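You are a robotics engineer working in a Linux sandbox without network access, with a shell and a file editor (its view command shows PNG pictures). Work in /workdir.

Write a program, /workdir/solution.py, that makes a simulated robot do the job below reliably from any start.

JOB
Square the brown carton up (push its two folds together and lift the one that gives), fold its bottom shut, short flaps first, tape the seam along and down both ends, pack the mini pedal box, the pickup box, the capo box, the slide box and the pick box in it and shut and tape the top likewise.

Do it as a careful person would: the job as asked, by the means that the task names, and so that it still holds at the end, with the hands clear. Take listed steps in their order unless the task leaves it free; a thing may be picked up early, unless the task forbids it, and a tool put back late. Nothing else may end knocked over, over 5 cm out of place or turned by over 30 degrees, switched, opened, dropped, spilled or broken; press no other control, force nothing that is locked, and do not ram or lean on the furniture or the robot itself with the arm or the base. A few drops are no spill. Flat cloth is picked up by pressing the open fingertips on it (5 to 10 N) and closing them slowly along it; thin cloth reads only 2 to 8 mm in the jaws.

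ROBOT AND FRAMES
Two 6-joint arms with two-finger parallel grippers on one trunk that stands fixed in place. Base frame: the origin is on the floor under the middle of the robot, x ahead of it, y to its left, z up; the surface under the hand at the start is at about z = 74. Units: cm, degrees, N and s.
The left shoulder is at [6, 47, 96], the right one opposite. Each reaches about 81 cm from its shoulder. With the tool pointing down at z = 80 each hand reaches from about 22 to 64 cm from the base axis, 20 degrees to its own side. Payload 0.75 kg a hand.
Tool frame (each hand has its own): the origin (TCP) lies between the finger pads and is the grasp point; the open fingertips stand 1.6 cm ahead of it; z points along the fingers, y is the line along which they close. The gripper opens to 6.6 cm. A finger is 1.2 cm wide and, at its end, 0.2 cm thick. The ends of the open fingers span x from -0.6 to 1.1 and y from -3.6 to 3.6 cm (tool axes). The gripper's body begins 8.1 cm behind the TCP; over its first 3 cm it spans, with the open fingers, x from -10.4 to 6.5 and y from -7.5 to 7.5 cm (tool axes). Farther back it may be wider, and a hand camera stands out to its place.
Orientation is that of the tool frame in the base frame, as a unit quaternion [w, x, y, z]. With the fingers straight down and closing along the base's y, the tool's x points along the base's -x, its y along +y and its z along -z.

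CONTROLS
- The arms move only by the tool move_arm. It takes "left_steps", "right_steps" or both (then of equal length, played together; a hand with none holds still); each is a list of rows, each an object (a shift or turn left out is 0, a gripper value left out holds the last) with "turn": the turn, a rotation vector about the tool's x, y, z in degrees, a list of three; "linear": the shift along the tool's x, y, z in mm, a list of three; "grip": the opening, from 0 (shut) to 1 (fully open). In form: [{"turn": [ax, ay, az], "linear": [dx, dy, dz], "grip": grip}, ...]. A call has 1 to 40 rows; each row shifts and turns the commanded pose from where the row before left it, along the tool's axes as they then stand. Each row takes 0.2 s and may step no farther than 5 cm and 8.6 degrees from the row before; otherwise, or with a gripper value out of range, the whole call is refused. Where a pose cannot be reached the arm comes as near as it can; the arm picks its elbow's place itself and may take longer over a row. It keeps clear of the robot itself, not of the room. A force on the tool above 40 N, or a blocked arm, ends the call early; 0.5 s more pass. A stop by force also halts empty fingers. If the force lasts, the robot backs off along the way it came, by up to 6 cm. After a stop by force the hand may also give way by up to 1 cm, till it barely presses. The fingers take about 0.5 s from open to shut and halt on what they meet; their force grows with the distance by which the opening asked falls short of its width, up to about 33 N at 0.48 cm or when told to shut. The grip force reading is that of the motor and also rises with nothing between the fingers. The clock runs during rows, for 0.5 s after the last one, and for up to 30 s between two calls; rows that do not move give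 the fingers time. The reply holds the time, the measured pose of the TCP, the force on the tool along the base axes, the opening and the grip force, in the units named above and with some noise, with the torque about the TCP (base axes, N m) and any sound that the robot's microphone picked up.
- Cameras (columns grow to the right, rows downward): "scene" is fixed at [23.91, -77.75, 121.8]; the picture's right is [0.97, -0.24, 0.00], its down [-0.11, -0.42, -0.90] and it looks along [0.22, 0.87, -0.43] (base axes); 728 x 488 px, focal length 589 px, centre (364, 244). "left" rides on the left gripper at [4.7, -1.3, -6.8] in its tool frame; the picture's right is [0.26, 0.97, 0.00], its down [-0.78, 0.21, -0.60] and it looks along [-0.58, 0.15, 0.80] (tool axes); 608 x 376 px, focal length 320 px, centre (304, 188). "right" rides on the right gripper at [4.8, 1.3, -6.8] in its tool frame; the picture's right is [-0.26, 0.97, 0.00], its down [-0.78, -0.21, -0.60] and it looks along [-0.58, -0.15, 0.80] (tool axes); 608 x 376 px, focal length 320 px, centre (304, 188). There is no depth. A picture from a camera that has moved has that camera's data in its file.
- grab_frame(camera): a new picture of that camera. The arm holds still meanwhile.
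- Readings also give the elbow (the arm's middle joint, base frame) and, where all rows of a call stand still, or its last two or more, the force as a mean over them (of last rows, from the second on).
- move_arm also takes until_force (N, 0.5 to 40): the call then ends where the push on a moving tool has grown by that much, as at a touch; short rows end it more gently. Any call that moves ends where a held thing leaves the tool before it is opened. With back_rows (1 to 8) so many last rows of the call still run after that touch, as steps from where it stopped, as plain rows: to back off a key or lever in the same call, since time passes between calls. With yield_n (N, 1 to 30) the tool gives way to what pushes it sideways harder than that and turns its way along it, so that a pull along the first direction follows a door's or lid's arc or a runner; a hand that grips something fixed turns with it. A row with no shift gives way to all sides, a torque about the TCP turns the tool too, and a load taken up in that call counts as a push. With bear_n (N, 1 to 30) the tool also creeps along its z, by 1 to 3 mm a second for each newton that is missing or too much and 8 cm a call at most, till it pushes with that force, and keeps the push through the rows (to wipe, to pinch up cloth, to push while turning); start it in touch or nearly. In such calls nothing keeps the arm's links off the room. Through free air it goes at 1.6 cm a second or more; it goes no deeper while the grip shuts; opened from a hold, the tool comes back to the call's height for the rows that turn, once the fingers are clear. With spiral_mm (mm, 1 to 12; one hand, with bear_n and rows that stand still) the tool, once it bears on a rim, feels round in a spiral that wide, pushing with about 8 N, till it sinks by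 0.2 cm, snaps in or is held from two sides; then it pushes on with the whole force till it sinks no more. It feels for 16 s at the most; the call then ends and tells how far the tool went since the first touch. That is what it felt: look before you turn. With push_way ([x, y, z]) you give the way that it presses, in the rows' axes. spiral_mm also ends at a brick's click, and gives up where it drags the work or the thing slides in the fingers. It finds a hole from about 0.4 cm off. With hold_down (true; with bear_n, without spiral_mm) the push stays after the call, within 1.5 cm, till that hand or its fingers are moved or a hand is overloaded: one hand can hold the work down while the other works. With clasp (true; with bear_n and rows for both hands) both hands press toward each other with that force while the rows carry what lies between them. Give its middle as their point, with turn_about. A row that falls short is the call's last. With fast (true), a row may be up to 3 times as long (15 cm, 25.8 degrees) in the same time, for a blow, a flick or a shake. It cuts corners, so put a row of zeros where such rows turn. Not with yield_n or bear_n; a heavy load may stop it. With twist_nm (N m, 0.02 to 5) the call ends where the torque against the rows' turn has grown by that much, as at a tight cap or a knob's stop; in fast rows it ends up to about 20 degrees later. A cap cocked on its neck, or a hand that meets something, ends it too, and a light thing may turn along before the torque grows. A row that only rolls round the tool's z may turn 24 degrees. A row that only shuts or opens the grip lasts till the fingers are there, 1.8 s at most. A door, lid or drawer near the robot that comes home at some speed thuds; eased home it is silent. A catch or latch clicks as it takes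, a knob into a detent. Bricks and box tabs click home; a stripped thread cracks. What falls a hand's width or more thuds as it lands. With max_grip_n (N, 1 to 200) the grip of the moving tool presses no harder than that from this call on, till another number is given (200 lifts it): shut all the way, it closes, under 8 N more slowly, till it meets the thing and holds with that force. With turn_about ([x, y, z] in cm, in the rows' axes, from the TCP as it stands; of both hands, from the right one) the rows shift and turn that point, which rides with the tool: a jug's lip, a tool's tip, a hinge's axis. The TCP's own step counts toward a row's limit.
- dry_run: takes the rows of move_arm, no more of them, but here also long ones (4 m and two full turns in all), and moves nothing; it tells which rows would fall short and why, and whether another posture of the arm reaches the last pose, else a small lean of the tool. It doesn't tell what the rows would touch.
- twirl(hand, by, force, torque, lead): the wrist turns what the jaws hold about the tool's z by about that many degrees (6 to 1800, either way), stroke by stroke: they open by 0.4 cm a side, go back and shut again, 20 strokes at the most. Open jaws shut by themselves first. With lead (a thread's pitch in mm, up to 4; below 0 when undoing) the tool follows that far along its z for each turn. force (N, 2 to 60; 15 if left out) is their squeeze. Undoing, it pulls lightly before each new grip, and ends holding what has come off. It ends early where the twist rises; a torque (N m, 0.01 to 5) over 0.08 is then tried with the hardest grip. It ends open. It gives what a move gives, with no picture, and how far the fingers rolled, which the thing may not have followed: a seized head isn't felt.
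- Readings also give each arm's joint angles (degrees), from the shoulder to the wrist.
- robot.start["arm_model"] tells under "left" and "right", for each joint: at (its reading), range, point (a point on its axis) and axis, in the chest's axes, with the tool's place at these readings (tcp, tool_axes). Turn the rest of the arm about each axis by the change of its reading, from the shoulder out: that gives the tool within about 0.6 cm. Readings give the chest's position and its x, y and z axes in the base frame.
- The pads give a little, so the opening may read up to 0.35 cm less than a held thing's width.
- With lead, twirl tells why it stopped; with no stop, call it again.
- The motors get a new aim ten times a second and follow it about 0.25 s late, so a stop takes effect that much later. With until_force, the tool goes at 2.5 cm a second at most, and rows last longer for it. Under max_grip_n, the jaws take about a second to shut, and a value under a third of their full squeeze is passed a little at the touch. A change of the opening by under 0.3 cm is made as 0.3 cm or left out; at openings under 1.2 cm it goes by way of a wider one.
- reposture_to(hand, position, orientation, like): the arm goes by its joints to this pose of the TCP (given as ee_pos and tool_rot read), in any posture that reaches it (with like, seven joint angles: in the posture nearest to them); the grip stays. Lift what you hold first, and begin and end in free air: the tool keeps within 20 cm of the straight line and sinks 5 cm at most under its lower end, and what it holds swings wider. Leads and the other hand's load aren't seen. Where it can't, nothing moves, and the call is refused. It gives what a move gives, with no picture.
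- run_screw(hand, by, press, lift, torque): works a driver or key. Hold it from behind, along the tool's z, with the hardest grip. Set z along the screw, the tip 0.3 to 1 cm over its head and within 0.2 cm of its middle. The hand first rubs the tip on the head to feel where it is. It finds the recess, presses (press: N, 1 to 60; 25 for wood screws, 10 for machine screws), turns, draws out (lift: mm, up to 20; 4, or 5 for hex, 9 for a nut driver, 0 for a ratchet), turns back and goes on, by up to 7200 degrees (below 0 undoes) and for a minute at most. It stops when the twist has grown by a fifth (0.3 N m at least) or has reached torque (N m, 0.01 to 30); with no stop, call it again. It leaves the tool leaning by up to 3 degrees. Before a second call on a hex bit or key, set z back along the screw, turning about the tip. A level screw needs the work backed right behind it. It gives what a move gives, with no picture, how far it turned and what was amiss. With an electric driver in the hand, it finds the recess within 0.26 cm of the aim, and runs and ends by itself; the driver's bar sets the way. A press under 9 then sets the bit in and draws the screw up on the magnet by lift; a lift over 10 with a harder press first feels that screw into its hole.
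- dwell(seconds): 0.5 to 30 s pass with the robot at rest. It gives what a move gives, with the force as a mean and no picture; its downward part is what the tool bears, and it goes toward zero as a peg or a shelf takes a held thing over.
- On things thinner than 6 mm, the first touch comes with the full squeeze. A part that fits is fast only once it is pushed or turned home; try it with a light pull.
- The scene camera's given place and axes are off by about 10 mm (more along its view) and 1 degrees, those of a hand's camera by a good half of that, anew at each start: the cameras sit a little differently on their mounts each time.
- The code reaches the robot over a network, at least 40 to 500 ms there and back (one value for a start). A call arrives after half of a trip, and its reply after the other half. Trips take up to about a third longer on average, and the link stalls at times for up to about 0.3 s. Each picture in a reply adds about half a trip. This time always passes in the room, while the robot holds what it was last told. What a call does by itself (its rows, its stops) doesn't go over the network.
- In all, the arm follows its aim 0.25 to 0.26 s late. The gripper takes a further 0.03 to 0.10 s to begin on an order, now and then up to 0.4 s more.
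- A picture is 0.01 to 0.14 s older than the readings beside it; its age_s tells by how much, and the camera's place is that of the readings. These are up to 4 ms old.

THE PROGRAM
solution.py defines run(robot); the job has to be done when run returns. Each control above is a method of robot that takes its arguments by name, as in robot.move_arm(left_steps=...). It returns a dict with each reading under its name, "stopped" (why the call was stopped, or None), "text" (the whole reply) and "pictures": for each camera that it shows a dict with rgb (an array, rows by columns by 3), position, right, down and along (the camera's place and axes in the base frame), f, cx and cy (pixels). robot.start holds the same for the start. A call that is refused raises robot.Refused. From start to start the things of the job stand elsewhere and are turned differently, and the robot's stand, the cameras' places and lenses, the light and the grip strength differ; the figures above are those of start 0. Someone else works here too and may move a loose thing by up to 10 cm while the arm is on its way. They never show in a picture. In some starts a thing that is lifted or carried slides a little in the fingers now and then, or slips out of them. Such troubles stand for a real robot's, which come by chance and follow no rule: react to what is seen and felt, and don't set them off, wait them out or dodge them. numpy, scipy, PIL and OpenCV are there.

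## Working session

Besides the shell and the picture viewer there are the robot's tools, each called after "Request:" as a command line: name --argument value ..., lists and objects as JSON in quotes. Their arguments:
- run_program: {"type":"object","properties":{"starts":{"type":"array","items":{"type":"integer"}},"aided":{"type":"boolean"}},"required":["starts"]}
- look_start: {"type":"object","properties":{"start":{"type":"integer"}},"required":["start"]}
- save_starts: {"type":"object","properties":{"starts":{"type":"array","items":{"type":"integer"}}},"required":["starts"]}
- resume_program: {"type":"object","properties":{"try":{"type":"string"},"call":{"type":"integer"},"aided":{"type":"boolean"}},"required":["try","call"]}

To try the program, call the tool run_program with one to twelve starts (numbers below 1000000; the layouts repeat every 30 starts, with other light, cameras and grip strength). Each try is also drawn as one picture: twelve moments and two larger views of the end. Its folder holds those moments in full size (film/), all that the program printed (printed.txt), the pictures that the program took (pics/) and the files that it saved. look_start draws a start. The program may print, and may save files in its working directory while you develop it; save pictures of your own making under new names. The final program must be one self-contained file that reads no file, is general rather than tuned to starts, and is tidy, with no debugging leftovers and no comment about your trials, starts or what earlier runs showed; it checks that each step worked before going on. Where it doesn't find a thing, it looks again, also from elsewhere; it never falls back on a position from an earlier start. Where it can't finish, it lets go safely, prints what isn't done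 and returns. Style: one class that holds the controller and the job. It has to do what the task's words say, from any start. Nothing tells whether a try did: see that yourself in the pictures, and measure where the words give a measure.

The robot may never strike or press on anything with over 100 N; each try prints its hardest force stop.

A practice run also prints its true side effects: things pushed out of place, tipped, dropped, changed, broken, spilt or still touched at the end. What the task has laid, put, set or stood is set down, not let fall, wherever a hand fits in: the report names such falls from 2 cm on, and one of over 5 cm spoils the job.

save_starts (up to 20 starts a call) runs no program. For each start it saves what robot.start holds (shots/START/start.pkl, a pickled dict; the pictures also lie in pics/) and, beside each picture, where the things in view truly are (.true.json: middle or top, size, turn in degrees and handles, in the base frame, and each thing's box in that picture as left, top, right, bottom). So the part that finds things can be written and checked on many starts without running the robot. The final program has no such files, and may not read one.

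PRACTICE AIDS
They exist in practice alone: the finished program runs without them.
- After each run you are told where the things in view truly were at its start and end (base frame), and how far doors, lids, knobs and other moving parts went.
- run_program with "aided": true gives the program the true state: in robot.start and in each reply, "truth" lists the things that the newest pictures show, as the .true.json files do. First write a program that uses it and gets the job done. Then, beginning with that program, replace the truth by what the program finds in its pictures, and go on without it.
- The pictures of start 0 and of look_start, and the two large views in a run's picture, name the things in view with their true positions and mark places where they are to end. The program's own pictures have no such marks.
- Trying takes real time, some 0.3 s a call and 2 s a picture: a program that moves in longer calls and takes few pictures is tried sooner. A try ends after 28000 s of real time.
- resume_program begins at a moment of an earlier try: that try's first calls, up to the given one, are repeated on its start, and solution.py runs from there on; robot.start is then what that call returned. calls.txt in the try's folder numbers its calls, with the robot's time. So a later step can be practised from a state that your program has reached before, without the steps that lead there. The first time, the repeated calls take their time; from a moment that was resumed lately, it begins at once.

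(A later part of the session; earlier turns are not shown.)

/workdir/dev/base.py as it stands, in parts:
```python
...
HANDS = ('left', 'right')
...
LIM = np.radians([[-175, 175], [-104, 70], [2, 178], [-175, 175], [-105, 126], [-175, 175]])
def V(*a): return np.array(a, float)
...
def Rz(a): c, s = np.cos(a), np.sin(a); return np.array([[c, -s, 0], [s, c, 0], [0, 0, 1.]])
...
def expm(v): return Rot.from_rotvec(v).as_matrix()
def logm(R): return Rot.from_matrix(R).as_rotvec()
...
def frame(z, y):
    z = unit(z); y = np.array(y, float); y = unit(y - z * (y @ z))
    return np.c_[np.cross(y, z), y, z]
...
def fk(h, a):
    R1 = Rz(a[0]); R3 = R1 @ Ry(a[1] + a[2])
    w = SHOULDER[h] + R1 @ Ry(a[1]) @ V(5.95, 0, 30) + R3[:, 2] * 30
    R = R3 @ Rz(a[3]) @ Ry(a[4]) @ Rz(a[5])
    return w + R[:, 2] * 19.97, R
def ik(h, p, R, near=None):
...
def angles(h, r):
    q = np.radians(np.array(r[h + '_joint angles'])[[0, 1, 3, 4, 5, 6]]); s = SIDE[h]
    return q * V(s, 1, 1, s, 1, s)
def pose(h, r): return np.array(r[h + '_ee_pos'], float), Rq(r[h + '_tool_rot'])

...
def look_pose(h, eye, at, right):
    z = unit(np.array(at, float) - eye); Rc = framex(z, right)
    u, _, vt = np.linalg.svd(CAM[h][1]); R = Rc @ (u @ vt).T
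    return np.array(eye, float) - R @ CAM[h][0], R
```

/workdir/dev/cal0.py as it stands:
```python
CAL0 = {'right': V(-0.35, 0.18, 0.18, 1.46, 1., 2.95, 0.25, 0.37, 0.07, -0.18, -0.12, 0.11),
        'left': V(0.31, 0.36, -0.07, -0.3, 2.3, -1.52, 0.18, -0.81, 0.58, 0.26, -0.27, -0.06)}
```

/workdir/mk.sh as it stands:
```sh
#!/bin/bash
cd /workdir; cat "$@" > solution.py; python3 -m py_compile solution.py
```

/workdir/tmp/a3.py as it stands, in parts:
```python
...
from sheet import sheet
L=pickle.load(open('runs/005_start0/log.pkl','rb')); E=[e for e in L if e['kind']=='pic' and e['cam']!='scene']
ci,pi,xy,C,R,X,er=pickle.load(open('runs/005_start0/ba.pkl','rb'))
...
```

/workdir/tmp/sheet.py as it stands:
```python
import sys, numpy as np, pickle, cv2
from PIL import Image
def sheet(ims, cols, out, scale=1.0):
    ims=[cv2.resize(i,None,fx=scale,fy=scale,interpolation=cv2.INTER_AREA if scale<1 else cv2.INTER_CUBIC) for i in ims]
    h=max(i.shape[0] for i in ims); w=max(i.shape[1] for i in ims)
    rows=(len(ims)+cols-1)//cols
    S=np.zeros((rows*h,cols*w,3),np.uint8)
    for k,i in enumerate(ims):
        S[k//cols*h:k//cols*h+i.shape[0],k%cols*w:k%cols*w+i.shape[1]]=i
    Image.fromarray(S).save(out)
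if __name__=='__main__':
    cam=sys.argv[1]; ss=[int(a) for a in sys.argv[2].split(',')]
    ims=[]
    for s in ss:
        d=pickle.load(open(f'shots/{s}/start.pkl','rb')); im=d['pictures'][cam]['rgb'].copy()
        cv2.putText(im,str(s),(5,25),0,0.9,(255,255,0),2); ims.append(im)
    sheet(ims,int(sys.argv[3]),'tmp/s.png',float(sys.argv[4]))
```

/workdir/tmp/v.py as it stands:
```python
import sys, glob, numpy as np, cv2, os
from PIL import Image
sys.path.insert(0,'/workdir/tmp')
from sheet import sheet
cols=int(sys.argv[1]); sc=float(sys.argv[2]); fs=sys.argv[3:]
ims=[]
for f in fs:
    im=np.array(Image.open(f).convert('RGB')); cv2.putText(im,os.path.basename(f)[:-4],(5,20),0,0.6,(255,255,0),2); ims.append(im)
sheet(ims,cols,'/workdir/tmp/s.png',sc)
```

View /workdir/tmp/s.png

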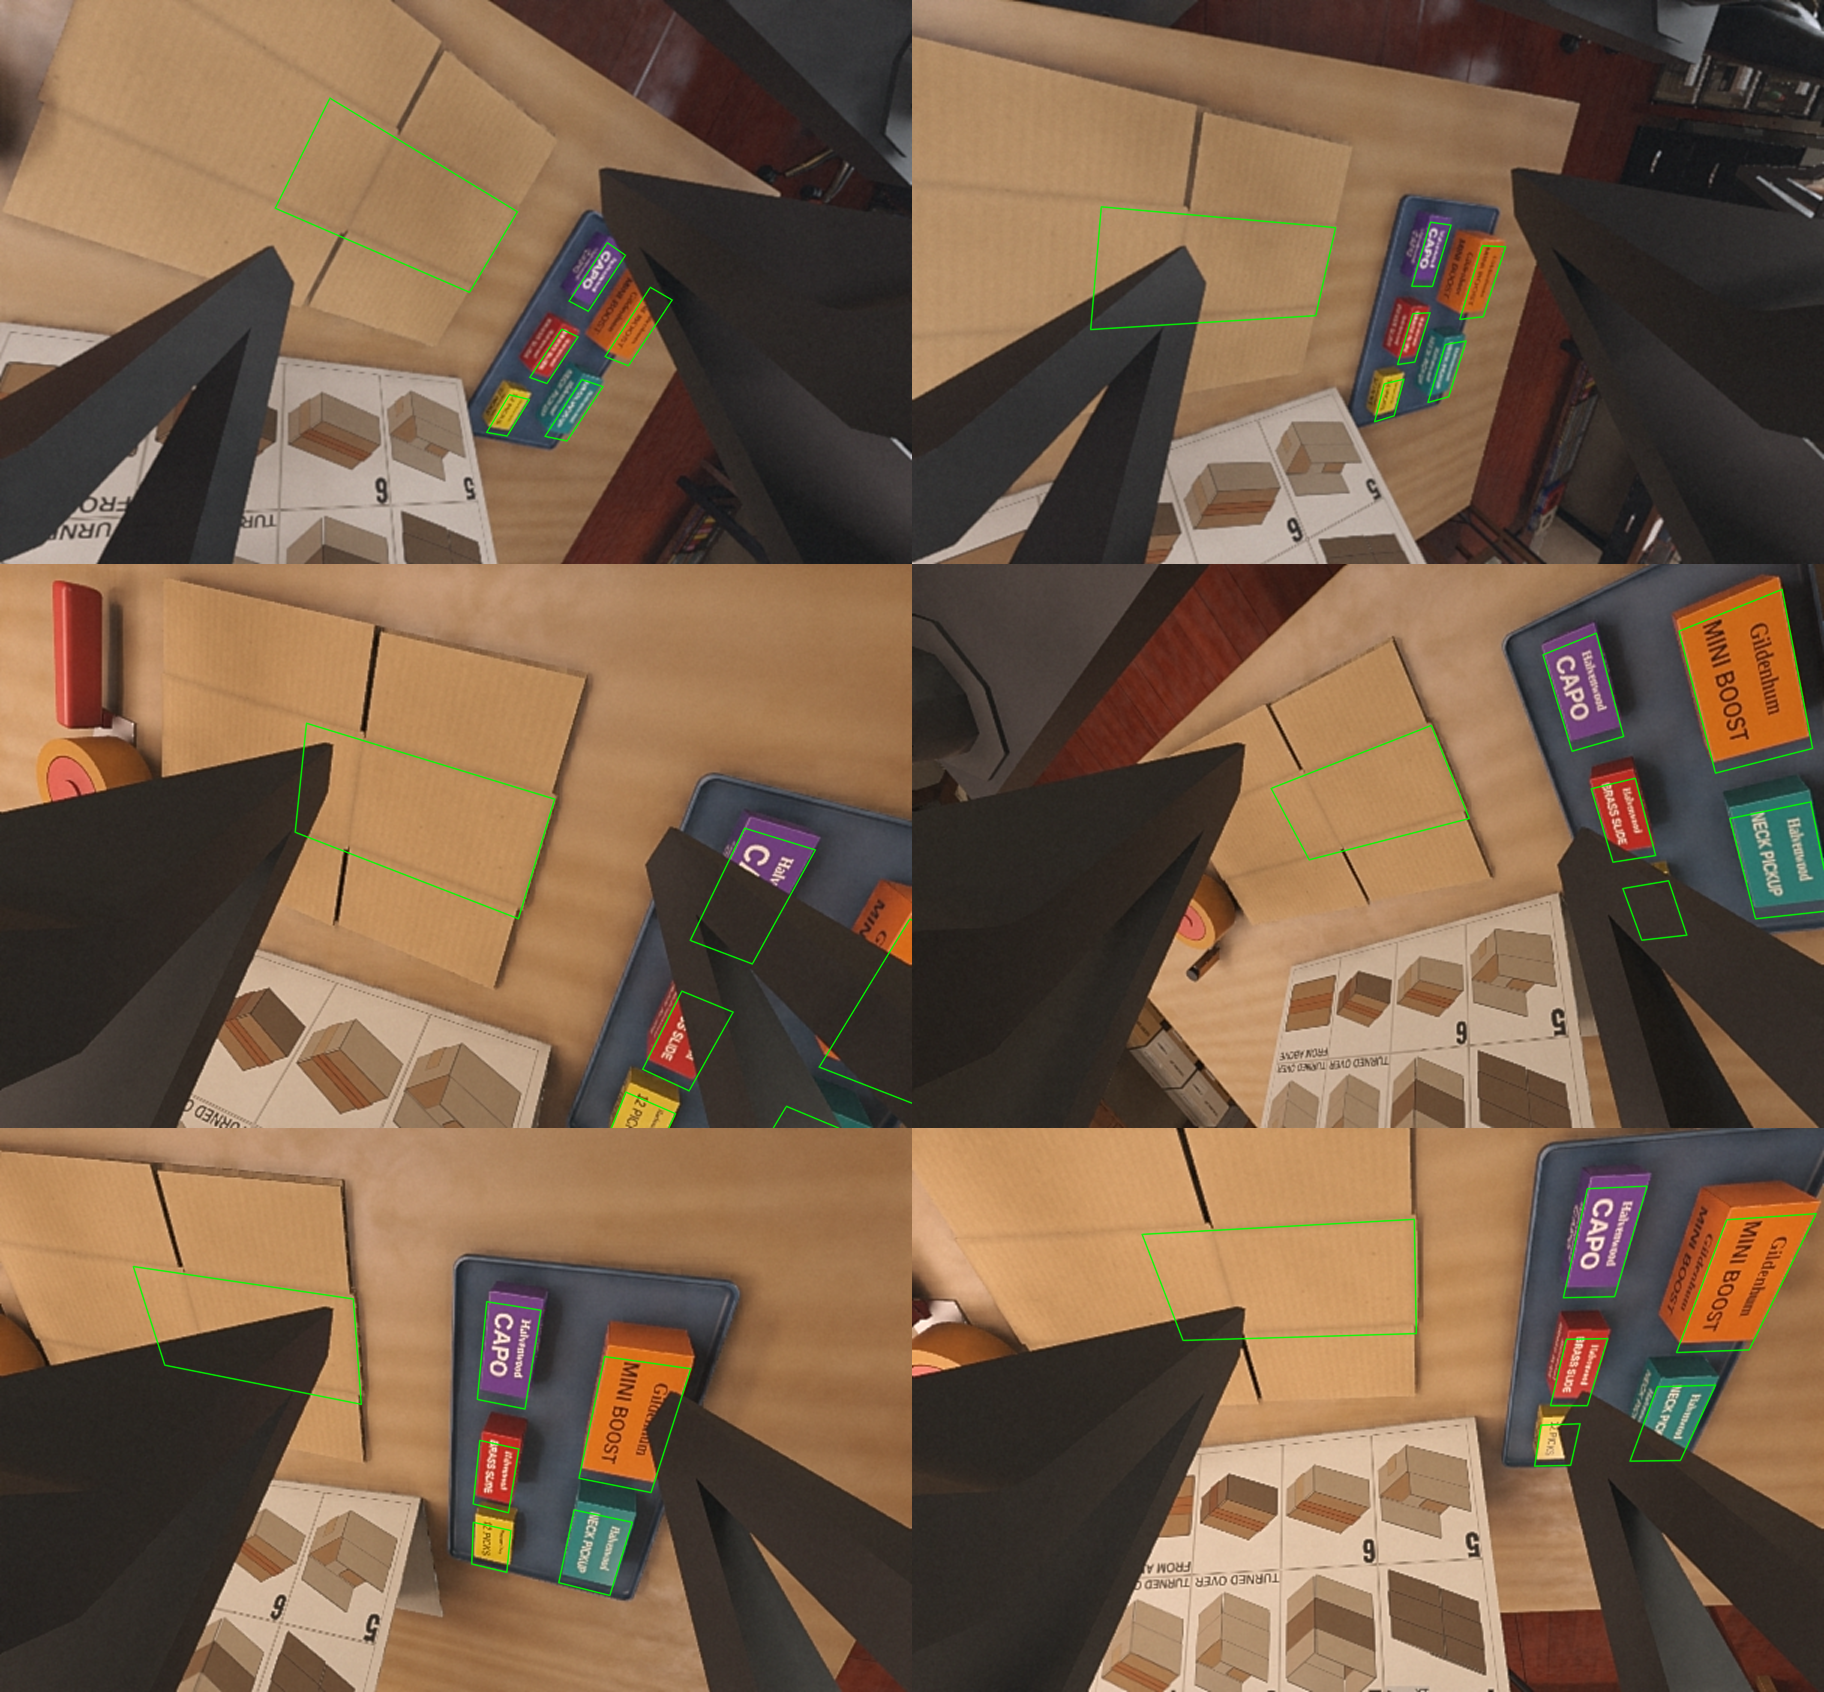

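```bash
cd /workdir; cat > dev/dev2.py <<'E'
import glob
def camR(p):
    u,_,vt=np.linalg.svd(np.c_[p['right'],p['down'],p['along']]); return u@vt
FRIC = np.radians([0.12, 0.85, 0.45, 0.15, 0.35, 0.3]); BIAS = np.radians([0, 0.2, 0.3, 0, 0, 0])
class Dev2:
    """goal[h]: true joint angles wanted; qc[h]: commanded joint angles"""
    def __init__(s, robot, cal):
        s.robot = robot; s.r = robot.start; s.log = []; s.cal = cal; s.truth = {}; s.states = {}; s.ncall = 0; s.mem = {}
        s.goal = {h: s.q(h) for h in HANDS}; s.cmd = {h: pose(h, s.r) for h in HANDS}
        s.dir = {h: np.zeros(6) for h in HANDS}; s.trim = {h: np.zeros(6) for h in HANDS}
        if s.r.get('time_s', 1) > 0:
            for f in sorted(glob.glob('/workdir/runs/*/states.pkl'))[::-1]:
                st = pickle.load(open(f, 'rb'))
                k = [k for k in st if abs(k[0] - s.key()[0]) < 0.25 and np.abs(np.array(k[1:]) - s.key()[1:]).max() < 0.15]
                if k:
                    s.goal, s.cmd, s.dir, s.trim, s.mem, s.ncall = st[k[-1]]; print('resumed from', f, s.ncall); break
            else: print('NO STATE FOUND')
        s.note(s.r)
    def key(s): return (s.r['time_s'], *s.r['left_ee_pos'], *s.r['right_ee_pos'])
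    def note(s, o):
        for t in o.get('truth', []): s.truth[t['name'].replace('brown carton ', '')] = t
    def save(s):
        pickle.dump(s.log, open('log.pkl', 'wb')); pickle.dump(s.states, open('states.pkl', 'wb'))
    def q(s, h):
        a = angles(h, s.r); b = ik(h, *pose(h, s.r), a)
        return (a if b is None or np.abs(a - b).max() > 0.01 else b) + np.radians(s.cal[h][:6])
    def at(s, h): return fk(h, s.q(h))
    def want(s, h): return fk(h, s.goal[h])
    def call(s, name, **kw):
        o = getattr(s.robot, name)(**kw); s.ncall += 1; s.note(o)
        if 'time_s' in o: s.r = o
        return o
    def go(s, left=None, right=None, step=3., ang=7., lgrip=None, rgrip=None, hold=0, quiet=False, fric=1., **kw):
        import copy
        ways = {h: (w if isinstance(w, list) else [w]) for h, w in (('left', left), ('right', right)) if w is not None}
        grips = {'left': lgrip, 'right': rgrip}
        m = max([len(w) for w in ways.values()] + [1])
        for h in HANDS:
            if grips[h] is not None and h not in ways: ways[h] = [s.want(h)] * m
        ways = {h: [(np.array(p, float), R) for p, R in w] for h, w in ways.items()}
        n = np.ones(m, int)
        for h, w in ways.items():
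            p0, R0 = s.want(h)
            for i, (p, R) in enumerate(w):
                n[i] = max(n[i], np.ceil(np.linalg.norm(p - p0) / step - 1e-6), np.ceil(np.degrees(np.linalg.norm(logm(R0.T @ R))) / ang - 1e-6)); p0, R0 = p, R
        rows = {}; hist = {}
        for h, w in ways.items():
            p0, R0 = s.want(h); a0 = s.goal[h]; pc, Rc = s.cmd[h]; rows[h] = []; hist[h] = []; dr = s.dir[h]
            for (p, R), k in zip(w, n):
                rv = logm(R0.T @ R)
                for i in range(1, k + 1):
                    a = ik(h, p0 + (p - p0) * i / k, R0 @ expm(rv * i / k), a0)
                    if a is None or (a < LIM[:, 0]).any() or (a > LIM[:, 1]).any():
                        raise RuntimeError(f'unreachable {h} {p} {None if a is None else np.degrees(a)}')
                    dr = np.clip(dr + (a - a0) / np.radians(0.15), -1, 1); a0 = a
                    pn, Rn = fk(h, a - np.radians(s.cal[h][:6]) + fric * dr * FRIC - BIAS + s.trim[h])
                    d = Rc.T @ (pn - pc); t = logm(Rc.T @ Rn)
                    d *= min(1, 4.95 / (np.linalg.norm(d) + 1e-9)); t *= min(1, np.radians(8.5) / (np.linalg.norm(t) + 1e-9))
                    rows[h].append({'linear': [float(x) for x in d * 10], 'turn': [float(x) for x in np.degrees(t)]})
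                    pc, Rc = pc + Rc @ d, Rc @ expm(t); hist[h].append((a, (pc, Rc), dr))
                p0, R0 = p, R
            rows[h] += [{} for _ in range(hold)]
            if grips[h] is not None: rows[h][0]['grip'] = float(grips[h])
        N = sum(n) + hold
        for i in range(0, N, 40):
            o = s.call('move_arm', **{h + '_steps': r[i:i + 40] for h, r in rows.items()}, **kw)
            if o['stopped']: break
        for h in ways: s.goal[h], s.cmd[h], s.dir[h] = hist[h][-1]
        if o['stopped']:
            print('STOPPED', o['stopped'])
            for h in ways: s.cmd[h] = pose(h, o); s.goal[h] = s.q(h); s.dir[h] = np.zeros(6)
        s.states[s.key()] = copy.deepcopy((s.goal, s.cmd, s.dir, s.trim, s.mem, s.ncall))
        s.log.append({'kind': 'move', 'cmd': dict(s.cmd), 'goal': dict(s.goal), 'dir': dict(s.dir), 'r': {k: v for k, v in o.items() if k != 'pictures'}})
        if not quiet:
            for h in ways:
                p, R = s.at(h); pc, Rc = ways[h][-1]
                print(f"#{s.ncall} {h[0]}", pc.round(1), 'err', (p - pc).round(1), 'rot', np.degrees(logm(R @ Rc.T)).round(1), 'F', np.round(o[h + '_wrist_force']).astype(int), 'w', o[h + '_grip_width'], 'q', np.degrees(angles(h, o)).round(0).astype(int))
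        ex = [l for l in o['text'].split('\n') if not l.startswith(('time_s', 'left_', 'right_', 'chest', 'left joints allow', 'right joints allow'))]
        if ex: print('   ', ex)
        return o
    def joints(s, h, p, R, near=None, **kw):
        a = ik(h, np.array(p, float), R, s.goal[h] if near is None else near); a0 = s.goal[h]
        n = int(np.ceil(np.abs(a - a0).max() / np.radians(5))) + 1
        return s.go(**{h: [fk(h, a0 + (a - a0) * i / n) for i in range(1, n + 1)]}, **kw)
    def pic(s, cam):
        o = s.call('grab_frame', camera=cam); pic = o['pictures'][cam]; C, R = pic['position'], camR(pic)
        if cam != 'scene':
            p, Rt = pose(cam, s.r); y = s.cal[cam]; cp = Rt.T @ (C - p); cR = Rt.T @ R; p, Rt = s.at(cam)
            C, R = p + Rt @ (cp + y[6:9]), Rt @ expm(np.radians(y[9:12])) @ cR
        from PIL import Image
        Image.fromarray(pic['rgb']).save(f'p{s.ncall:03d}{cam[0]}.png')
        s.log.append({'kind': 'pic', 'n': s.ncall, 'cam': cam, 'pic': pic, 'C': C, 'R': R, 'at': {h: s.at(h) for h in HANDS}, 'truth': o.get('truth'), 'r': {k: v for k, v in s.r.items() if k != 'pictures'}})
        return pic
    def st(s):
        T = s.truth; c = T.get('brown carton', {})
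        print('   carton', c.get('centre'), 'yaw', c.get('yaw'), 'tilt', c.get('tilt'), 'walls', [T.get(k + ' wall', {}).get('now') for k in ('right', 'back', 'left')],
              'bot', [T.get(k + ' bottom flap', {}).get('now') for k in ('left', 'right', 'front', 'back')], 'top', [T.get(k + ' top flap', {}).get('now') for k in ('left', 'right', 'front', 'back')])
def run(robot):
    d = Dev2(robot, CAL0)
    try: exp(d)
    except Exception:
        import traceback; print(traceback.format_exc()[-700:])
    d.save()
E
cat > dev/e2.py <<'E'
def exp(d):
    DOWN = frame([0,0,-1],[0,1,0])
    # gun close-ups
    for eye, at, rt in (((52,-42,100),(50,-42,76),(.3,1,0)), ((57,-44,92),(56,-45,76),(.3,1,0)), ((38,-40,100),(38,-40,76),(.3,1,0)), ((50,-56,88),(55,-45,77),(-1,0.4,0)), ((38,-57,92),(42,-42,76),(-1,0,0)), ((50,-33,90),(56,-44,77),(0.7,0.6,0))):
        p, R = look_pose('right', V(*eye), at, V(*rt))
        try: d.joints('right', p, R, hold=2); d.pic('right')
        except Exception as e: print('skip', e)
    # right gripper seen by the left camera
    d.go(right=(V(42,-30,100), DOWN))
    d.joints('left', *look_pose('left', V(35,18,102), V(40,-8,102), V(1,0,0)))
    for ang, g in ((0,1),(-90,1),(-90,0),(-45,0)):
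        d.joints('right', V(36,-12,92), Rz(np.radians(-ang))@DOWN, rgrip=g, hold=3); d.pic('left')
E
./mk.sh dev/base.py dev/cal0.py dev/dev2.py dev/e2.py; python3 - <<'E'
import sys; sys.path.insert(0,'/workdir/dev')
from base import *
for eye, at, rt in (((52,-42,100),(50,-42,76),(.3,1,0)), ((57,-44,92),(56,-45,76),(.3,1,0)), ((38,-40,100),(38,-40,76),(.3,1,0)), ((50,-56,88),(55,-45,77),(-1,0.4,0)), ((38,-57,92),(42,-42,76),(-1,0,0)), ((50,-33,90),(56,-44,77),(0.7,0.6,0))):
    p, R = look_pose('right', V(*eye), at, V(*rt)); a=ik('right',p,R); print(p,R[:,2], None if a is None else np.degrees(a))
for rt in ((1,0,0),(-1,0,0),(0,0,1),(0,0,-1)):
  p,R=look_pose('left', V(35,18,102), V(40,-8,102), V(*rt)); a=ik('left',p,R); print(p,R[:,2],np.degrees(a))
E
```

```text
[ 51.22 -42.01  91.61] [-0.64  0.17 -0.75] [  1.6   55.17  37.95  13.38 126.24   7.78]
[ 56.39 -44.54  83.61] [-0.62  0.12 -0.77] None
[ 37.91 -40.01  91.58] [-0.57  0.17 -0.8 ] [ 4.75 22.38 95.21 12.6  97.05  4.11]
[ 52.59 -50.39  82.27] [ 0.1   0.16 -0.98] [ -8.52  30.55  93.83  13.    52.12 -98.01]
[ 39.55 -51.39  85.9 ] [ 0.15  0.1  -0.98] [ -11.89    5.36  125.84   11.21   42.29 -118.04]
[ 52.73 -38.11  83.88] [-0.02 -0.16 -0.99] [14.38 34.63 82.56 -9.41 66.44 58.24]
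[ 36.64   9.8  101.84] [ 0.15 -0.79 -0.6 ] [-37.94   2.81 110.54 -59.56  37.6   95.93]
[ 36.52   9.77 102.16] [ 0.15 -0.79  0.6 ] [ -37.97   34.71  119.68 -146.56  106.2    -2.25]
[ 36.73   9.81 102.06] [ 0.74 -0.67  0.  ] [-56.02   6.75 133.53 162.55  51.75 -64.02]
[ 36.43   9.75 101.94] [-0.44 -0.9  -0.  ] [-26.22  28.09  98.01 -90.12  89.6   51.04]
```

```bash
cd /workdir; cat > dev/e2.py <<'E'
def exp(d):
    DOWN = frame([0,0,-1],[0,1,0])
    d.go(right=(V(40,-38,102), DOWN))
    for eye, at, rt in (((38,-40,100),(38,-40,76),(.3,1,0)), ((50,-42,100),(50,-42,76),(-1,.3,0)), ((56,-45,91),(56,-45,76),(-1,.3,0)), ((50,-56,89),(55,-45,77),(-1,0.4,0)), ((62,-54,88),(56,-45,77),(-.8,-0.6,0)),((38,-57,92),(42,-42,76),(-1,0,0)), ((46,-38,100),(46,-42,76),(.3,1,0)),((52,-33,91),(56,-44,77),(0.9,0.3,0)),((40,-30,92),(42,-41,77),(1,0.0,0))):
        p, R = look_pose('right', V(*eye), at, V(*rt))
        try: d.joints('right', p, R, hold=2); d.pic('right')
        except Exception as e: print('skip', e)
    d.go(right=(V(42,-30,100), d.want('right')[1]))
    d.joints('left', *look_pose('left', V(35,18,106), V(38,-8,102), V(1,0,0)))
    for ang, g in ((0,1),(90,1),(90,0),(45,0)):
        d.joints('right', V(36,-12,94), Rz(np.radians(ang))@DOWN, rgrip=g, hold=3); d.pic('left')
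E
./mk.sh dev/base.py dev/cal0.py dev/dev2.py dev/e2.py
```

```text
(no output)
```

Request:
run_program --starts '[0]' --aided true

```text
start 0: the program ran to its end; ended at 62 s after 29 calls; force stops 0; side effects: none; picture: runs/006_start0/film.png
truly, at the start (base frame, cm): brown carton middle [43.8, -6.6, 74.2], turned -98.0 degrees; mini pedal box middle [48.1, 26.8, 76.6], turned -7.0 degrees; brown carton inside top [39.4, -6.0, 82.3], turned -98.0 degrees; pickup box middle [62.0, 25.0, 76.0], turned -7.0 degrees; capo box middle [44.0, 18.0, 75.6], turned -9.0 degrees; slide box middle [54.7, 16.7, 76.0], turned -9.0 degrees; pick box middle [64.4, 15.5, 75.4], turned -6.0 degrees; brown carton front bottom flap middle [34.8, -5.3, 74.2], turned to 0.0 degrees (shut 90.0, open 0.0); brown carton left bottom flap middle [35.6, -2.4, 74.8], turned to 0.0 degrees (shut 90.0, open 0.0); brown carton back bottom flap middle [32.5, -21.2, 75.1], turned to 0.0 degrees (shut 90.0, open 0.0); brown carton left wall middle [44.2, -3.7, 74.8], turned to 2.0 degrees (shut 90.0, open 0.0); brown carton back wall middle [41.5, -22.5, 75.1], turned to 178.0 degrees (shut 90.0, open 0.0); brown carton right bottom flap middle [32.4, -24.2, 74.5], turned to -0.0 degrees (shut 90.0, open 0.0); brown carton right wall middle [41.1, -25.5, 74.5], turned to 2.0 degrees (shut 90.0, open 0.0); brown carton left top flap middle [52.9, -4.9, 74.8], turned to 0.0 degrees (shut 90.0, open 0.0); brown carton front top flap middle [52.9, -8.0, 74.2], turned to 0.0 degrees (shut 90.0, open 0.0)
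truly, at the end (base frame, cm): mini pedal box middle [48.1, 26.8, 76.6], turned -7.0 degrees; brown carton inside top [39.4, -6.0, 82.3], turned -98.0 degrees; pickup box middle [62.0, 25.0, 76.0], turned -7.0 degrees; capo box middle [44.0, 18.0, 75.6], turned -9.0 degrees; slide box middle [54.7, 16.7, 76.0], turned -9.0 degrees; pick box middle [64.4, 15.5, 75.4], turned -6.0 degrees; brown carton front bottom flap middle [34.8, -5.3, 74.2], turned to 0.0 degrees (shut 90.0, open 0.0); brown carton back bottom flap middle [32.5, -21.2, 75.1], turned to 0.0 degrees (shut 90.0, open 0.0); brown carton left bottom flap middle [35.6, -2.4, 74.8], turned to 0.0 degrees (shut 90.0, open 0.0); brown carton back wall middle [41.5, -22.5, 75.1], turned to 178.0 degrees (shut 90.0, open 0.0); brown carton left wall middle [44.2, -3.7, 74.8], turned to 2.0 degrees (shut 90.0, open 0.0); brown carton right bottom flap middle [32.4, -24.2, 74.5], turned to -0.0 degrees (shut 90.0, open 0.0); brown carton right wall middle [41.1, -25.5, 74.5], turned to 2.0 degrees (shut 90.0, open 0.0); brown carton front top flap middle [52.9, -8.0, 74.2], turned to 0.0 degrees (shut 90.0, open 0.0); brown carton left top flap middle [52.9, -4.9, 74.8], turned to 0.0 degrees (shut 90.0, open 0.0); brown carton back top flap middle [50.6, -23.8, 75.1], turned to 0.0 degrees (shut 90.0, open 0.0)
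truly, parts that move: brown carton front bottom flap turns from 90 (shut) to 0 (open) degrees: 0 at the start, 0 to 0 on the way, 0 at the end; brown carton left bottom flap turns from 90 (shut) to 0 (open) degrees: 0 at the start, 0 to 0 on the way, 0 at the end; brown carton back bottom flap turns from 90 (shut) to 0 (open) degrees: 0 at the start, 0 to 0 on the way, 0 at the end; brown carton left wall turns from 90 (shut) to 0 (open) degrees: 2 at the start, 2 to 2 on the way, 2 at the end; brown carton back wall turns from 90 (shut) to 0 (open) degrees: 178 at the start, 178 to 178 on the way, 178 at the end; brown carton right bottom flap turns from 90 (shut) to 0 (open) degrees: -0 at the start, -0 to -0 on the way, -0 at the end; brown carton right wall turns from 90 (shut) to 0 (open) degrees: 2 at the start, 2 to 2 on the way, 2 at the end; brown carton left top flap turns from 90 (shut) to 0 (open) degrees: 0 at the start, 0 to 0 on the way, 0 at the end
#1 r [ 40. -38. 102.] err [-0.  0. -0.] rot [0.6 0.3 0.1] F [9 2 0] w 6.59 q [15 -1 99 -1 81 11]
#2 r [ 37.9 -40.   91.6] err [0.1 0.1 0.2] rot [ 0.8 -0.1  0.1] F [-13   0   0] w 6.59 q [ 5 22 95 12 96  1]
#4 r [ 50.  -42.1  91.6] err [ 0.1  0.2 -0.1] rot [ 0.9 -0.2 -0.1] F [-13  -5   1] w 6.59 q [ 19  34  74 -30  92 -68]
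#6 r [ 56.  -45.1  82.6] err [ 0.1  0.3 -0.2] rot [ 1.  -0.   0.1] F [-17  -4   4] w 6.59 q [ 14  52  60 -32  87 -71]
#8 r [ 52.5 -50.6  83. ] err [-0.1  0.3 -0.7] rot [ 0.9  0.5 -0.1] F [14 -1 -4] w 6.59 q [ -7  31  93   9  53 -99]
#10 r [ 58.8 -49.1  81.9] err [-0.   0.3 -0.3] rot [1.  0.4 0.6] F [-12   1   2] w 6.59 q [  -5   47   63    7   73 -151]
#12 r [ 39.5 -51.4  85.9] err [ 0.2  0.3 -0.2] rot [ 1.2 -0.  -0.3] F [11 -2 -3] w 6.59 q [ -12    6  126   12   41 -122]
#14 r [ 45.9 -39.4  91.7] err [ 0.2  0.  -0.1] rot [ 0.9  0.1 -0. ] F [-17  -3  -1] w 6.59 q [  8  38  68   6 108   9]
#16 r [ 53.8 -38.   84.5] err [-0.   0.2 -0.7] rot [ 0.6  0.8 -0.1] F [17  3 -4] w 6.59 q [12 34 83 -4 62 66]
#18 r [ 40.9 -34.9  85.2] err [ 0.1  0.1 -0.1] rot [ 1.   0.2 -0.4] F [12  4 -3] w 6.59 q [ 20  12 117  -2  45  88]
#20 r [ 42. -30. 100.] err [ 0.   0.  -0.1] rot [ 0.8  0.4 -0.3] F [ 1  0 -6] w 6.59 q [26  5 95 -2 74 94]
#21 l [ 36.    9.8 104.6] err [ 0.2  0.1 -0.1] rot [ 0.2 -0.3  0.1] F [11 -7  2] w 6.59 q [-40   2 101 -39  46  80]
#22 r [ 36. -12.  94.] err [-0.   0.   0.3] rot [0.3 0.  0.2] F [-7 -9 -2] w 6.59 q [50 22 81 -1 75 46]
#24 r [ 36. -12.  94.] err [0.  0.1 0.3] rot [ 0.3  0.2 -0.1] F [-2 -2  1] w 6.59 q [ 50  22  81  -1  75 -44]
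#26 r [ 36. -12.  94.] err [0.  0.1 0.3] rot [0.3 0.2 0.3] F [-2 -3  1] w 0.0 q [ 50  22  81  -1  75 -44]
#28 r [ 36. -12.  94.] err [0.  0.1 0.3] rot [ 0.1  0.1 -0.1] F [-3 -5  1] w 0.0 q [50 23 81 -1 75  2]
```

```bash
cd /workdir; R=$(ls -d runs/* | tail -1); python3 tmp/v.py 3 1.05 $R/p*r.png $R/p*l.png
```

```text
(no output)
```

View /workdir/tmp/s.png

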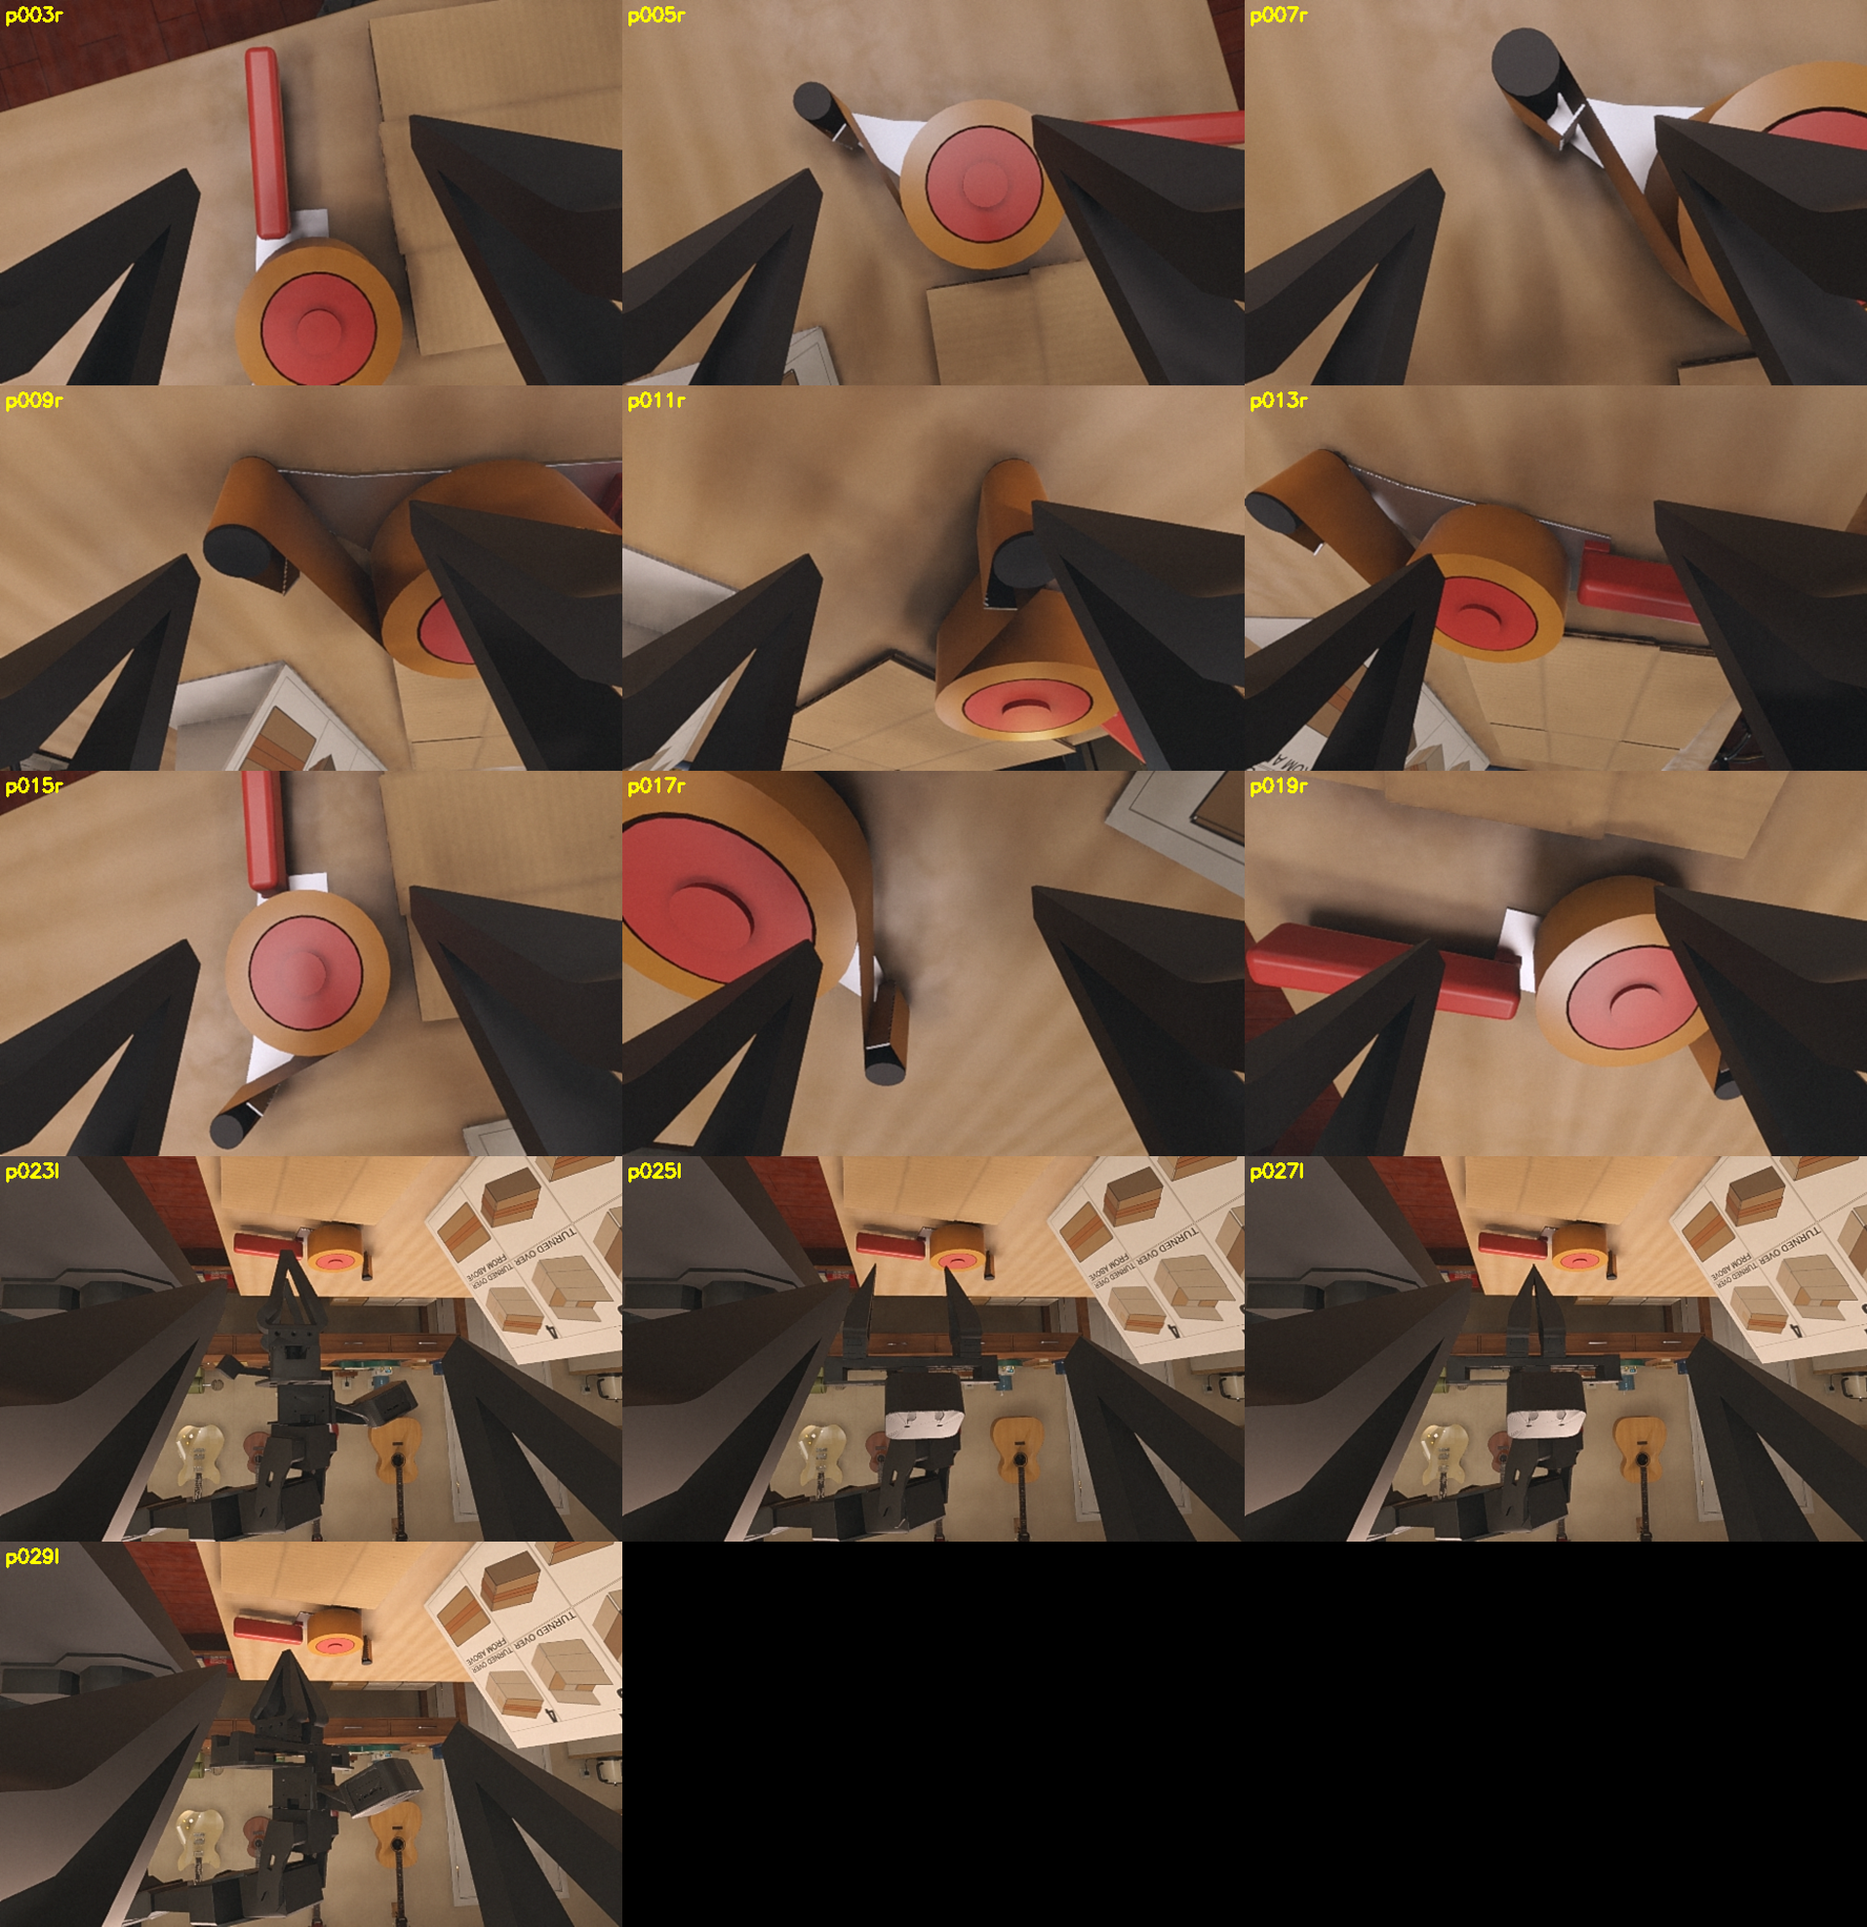

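```bash
cd /workdir; cat > tmp/rect.py <<'E'
import sys; sys.path.insert(0,'/workdir/dev'); sys.path.insert(0,'/workdir/tmp')
from base import *
from sheet import sheet
def pics(run):
    return {e['n']:e for e in pickle.load(open(run+'/log.pkl','rb')) if e['kind']=='pic'}
def rect(e,O,U,W,ur,wr,k=25,grid=2):
    u,w=np.meshgrid(np.arange(ur[0],ur[1],1/k),np.arange(wr[1],wr[0],-1/k))
    P=O+u[...,None]*U+w[...,None]*W; Y=(P-e['C'])@e['R']; p=e['pic']
    m=(Y[...,:2]/Y[...,2:]*p['f']+[p['cx']-.5,p['cy']-.5]).astype(np.float32)
    im=cv2.remap(p['rgb'],m[...,0],m[...,1],cv2.INTER_CUBIC); im=(255*(im/255)**0.7).astype(np.uint8); ov=im.copy()
    for a in range(int(np.ceil(ur[0]/grid))*grid,int(ur[1])+1,grid):
        x=int((a-ur[0])*k); cv2.line(ov,(x,0),(x,im.shape[0]),(0,255,255),1); cv2.putText(im,str(a),(x+2,12),0,.45,(0,0,255),1)
    for a in range(int(np.ceil(wr[0]/grid))*grid,int(wr[1])+1,grid):
        y=int((wr[1]-a)*k); cv2.line(ov,(0,y),(im.shape[1],y),(0,255,255),1); cv2.putText(im,str(a),(2,y-2),0,.45,(0,0,255),1)
    return cv2.addWeighted(im,.7,ov,.3,0)
E
cat > tmp/a4.py <<'E'
from rect import *
P=pics('runs/006_start0'); G=Rz(np.radians(-13)); O=V(43.3,-41.7,0)
ims=[rect(P[n],O+[0,0,z],G[:,0],G[:,1],(-17,17),(-8,8),27) for n,z in((3,78.4),(15,79.3),(5,79.3),(7,79.4))]
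for n in (23,25,27):
    p,R=P[n]['at']['right']; ims.append(rect(P[n],p,R[:,2],R[:,0 if n==23 else 1],(-31,3),(-13,10),27))
sheet(ims,2,'tmp/s.png')
E
cd /workdir; PYTHONPATH=tmp python3 tmp/a4.py
```

```text
Traceback (most recent call last):
  File "/workdir/tmp/a4.py", line 1, in <module>
    from rect import *
  File "/workdir/tmp/rect.py", line 2, in <module>
    from base import *
  File "/workdir/dev/base.py", line 2, in <module>
    import cv2
ModuleNotFoundError: No module named 'cv2'
```

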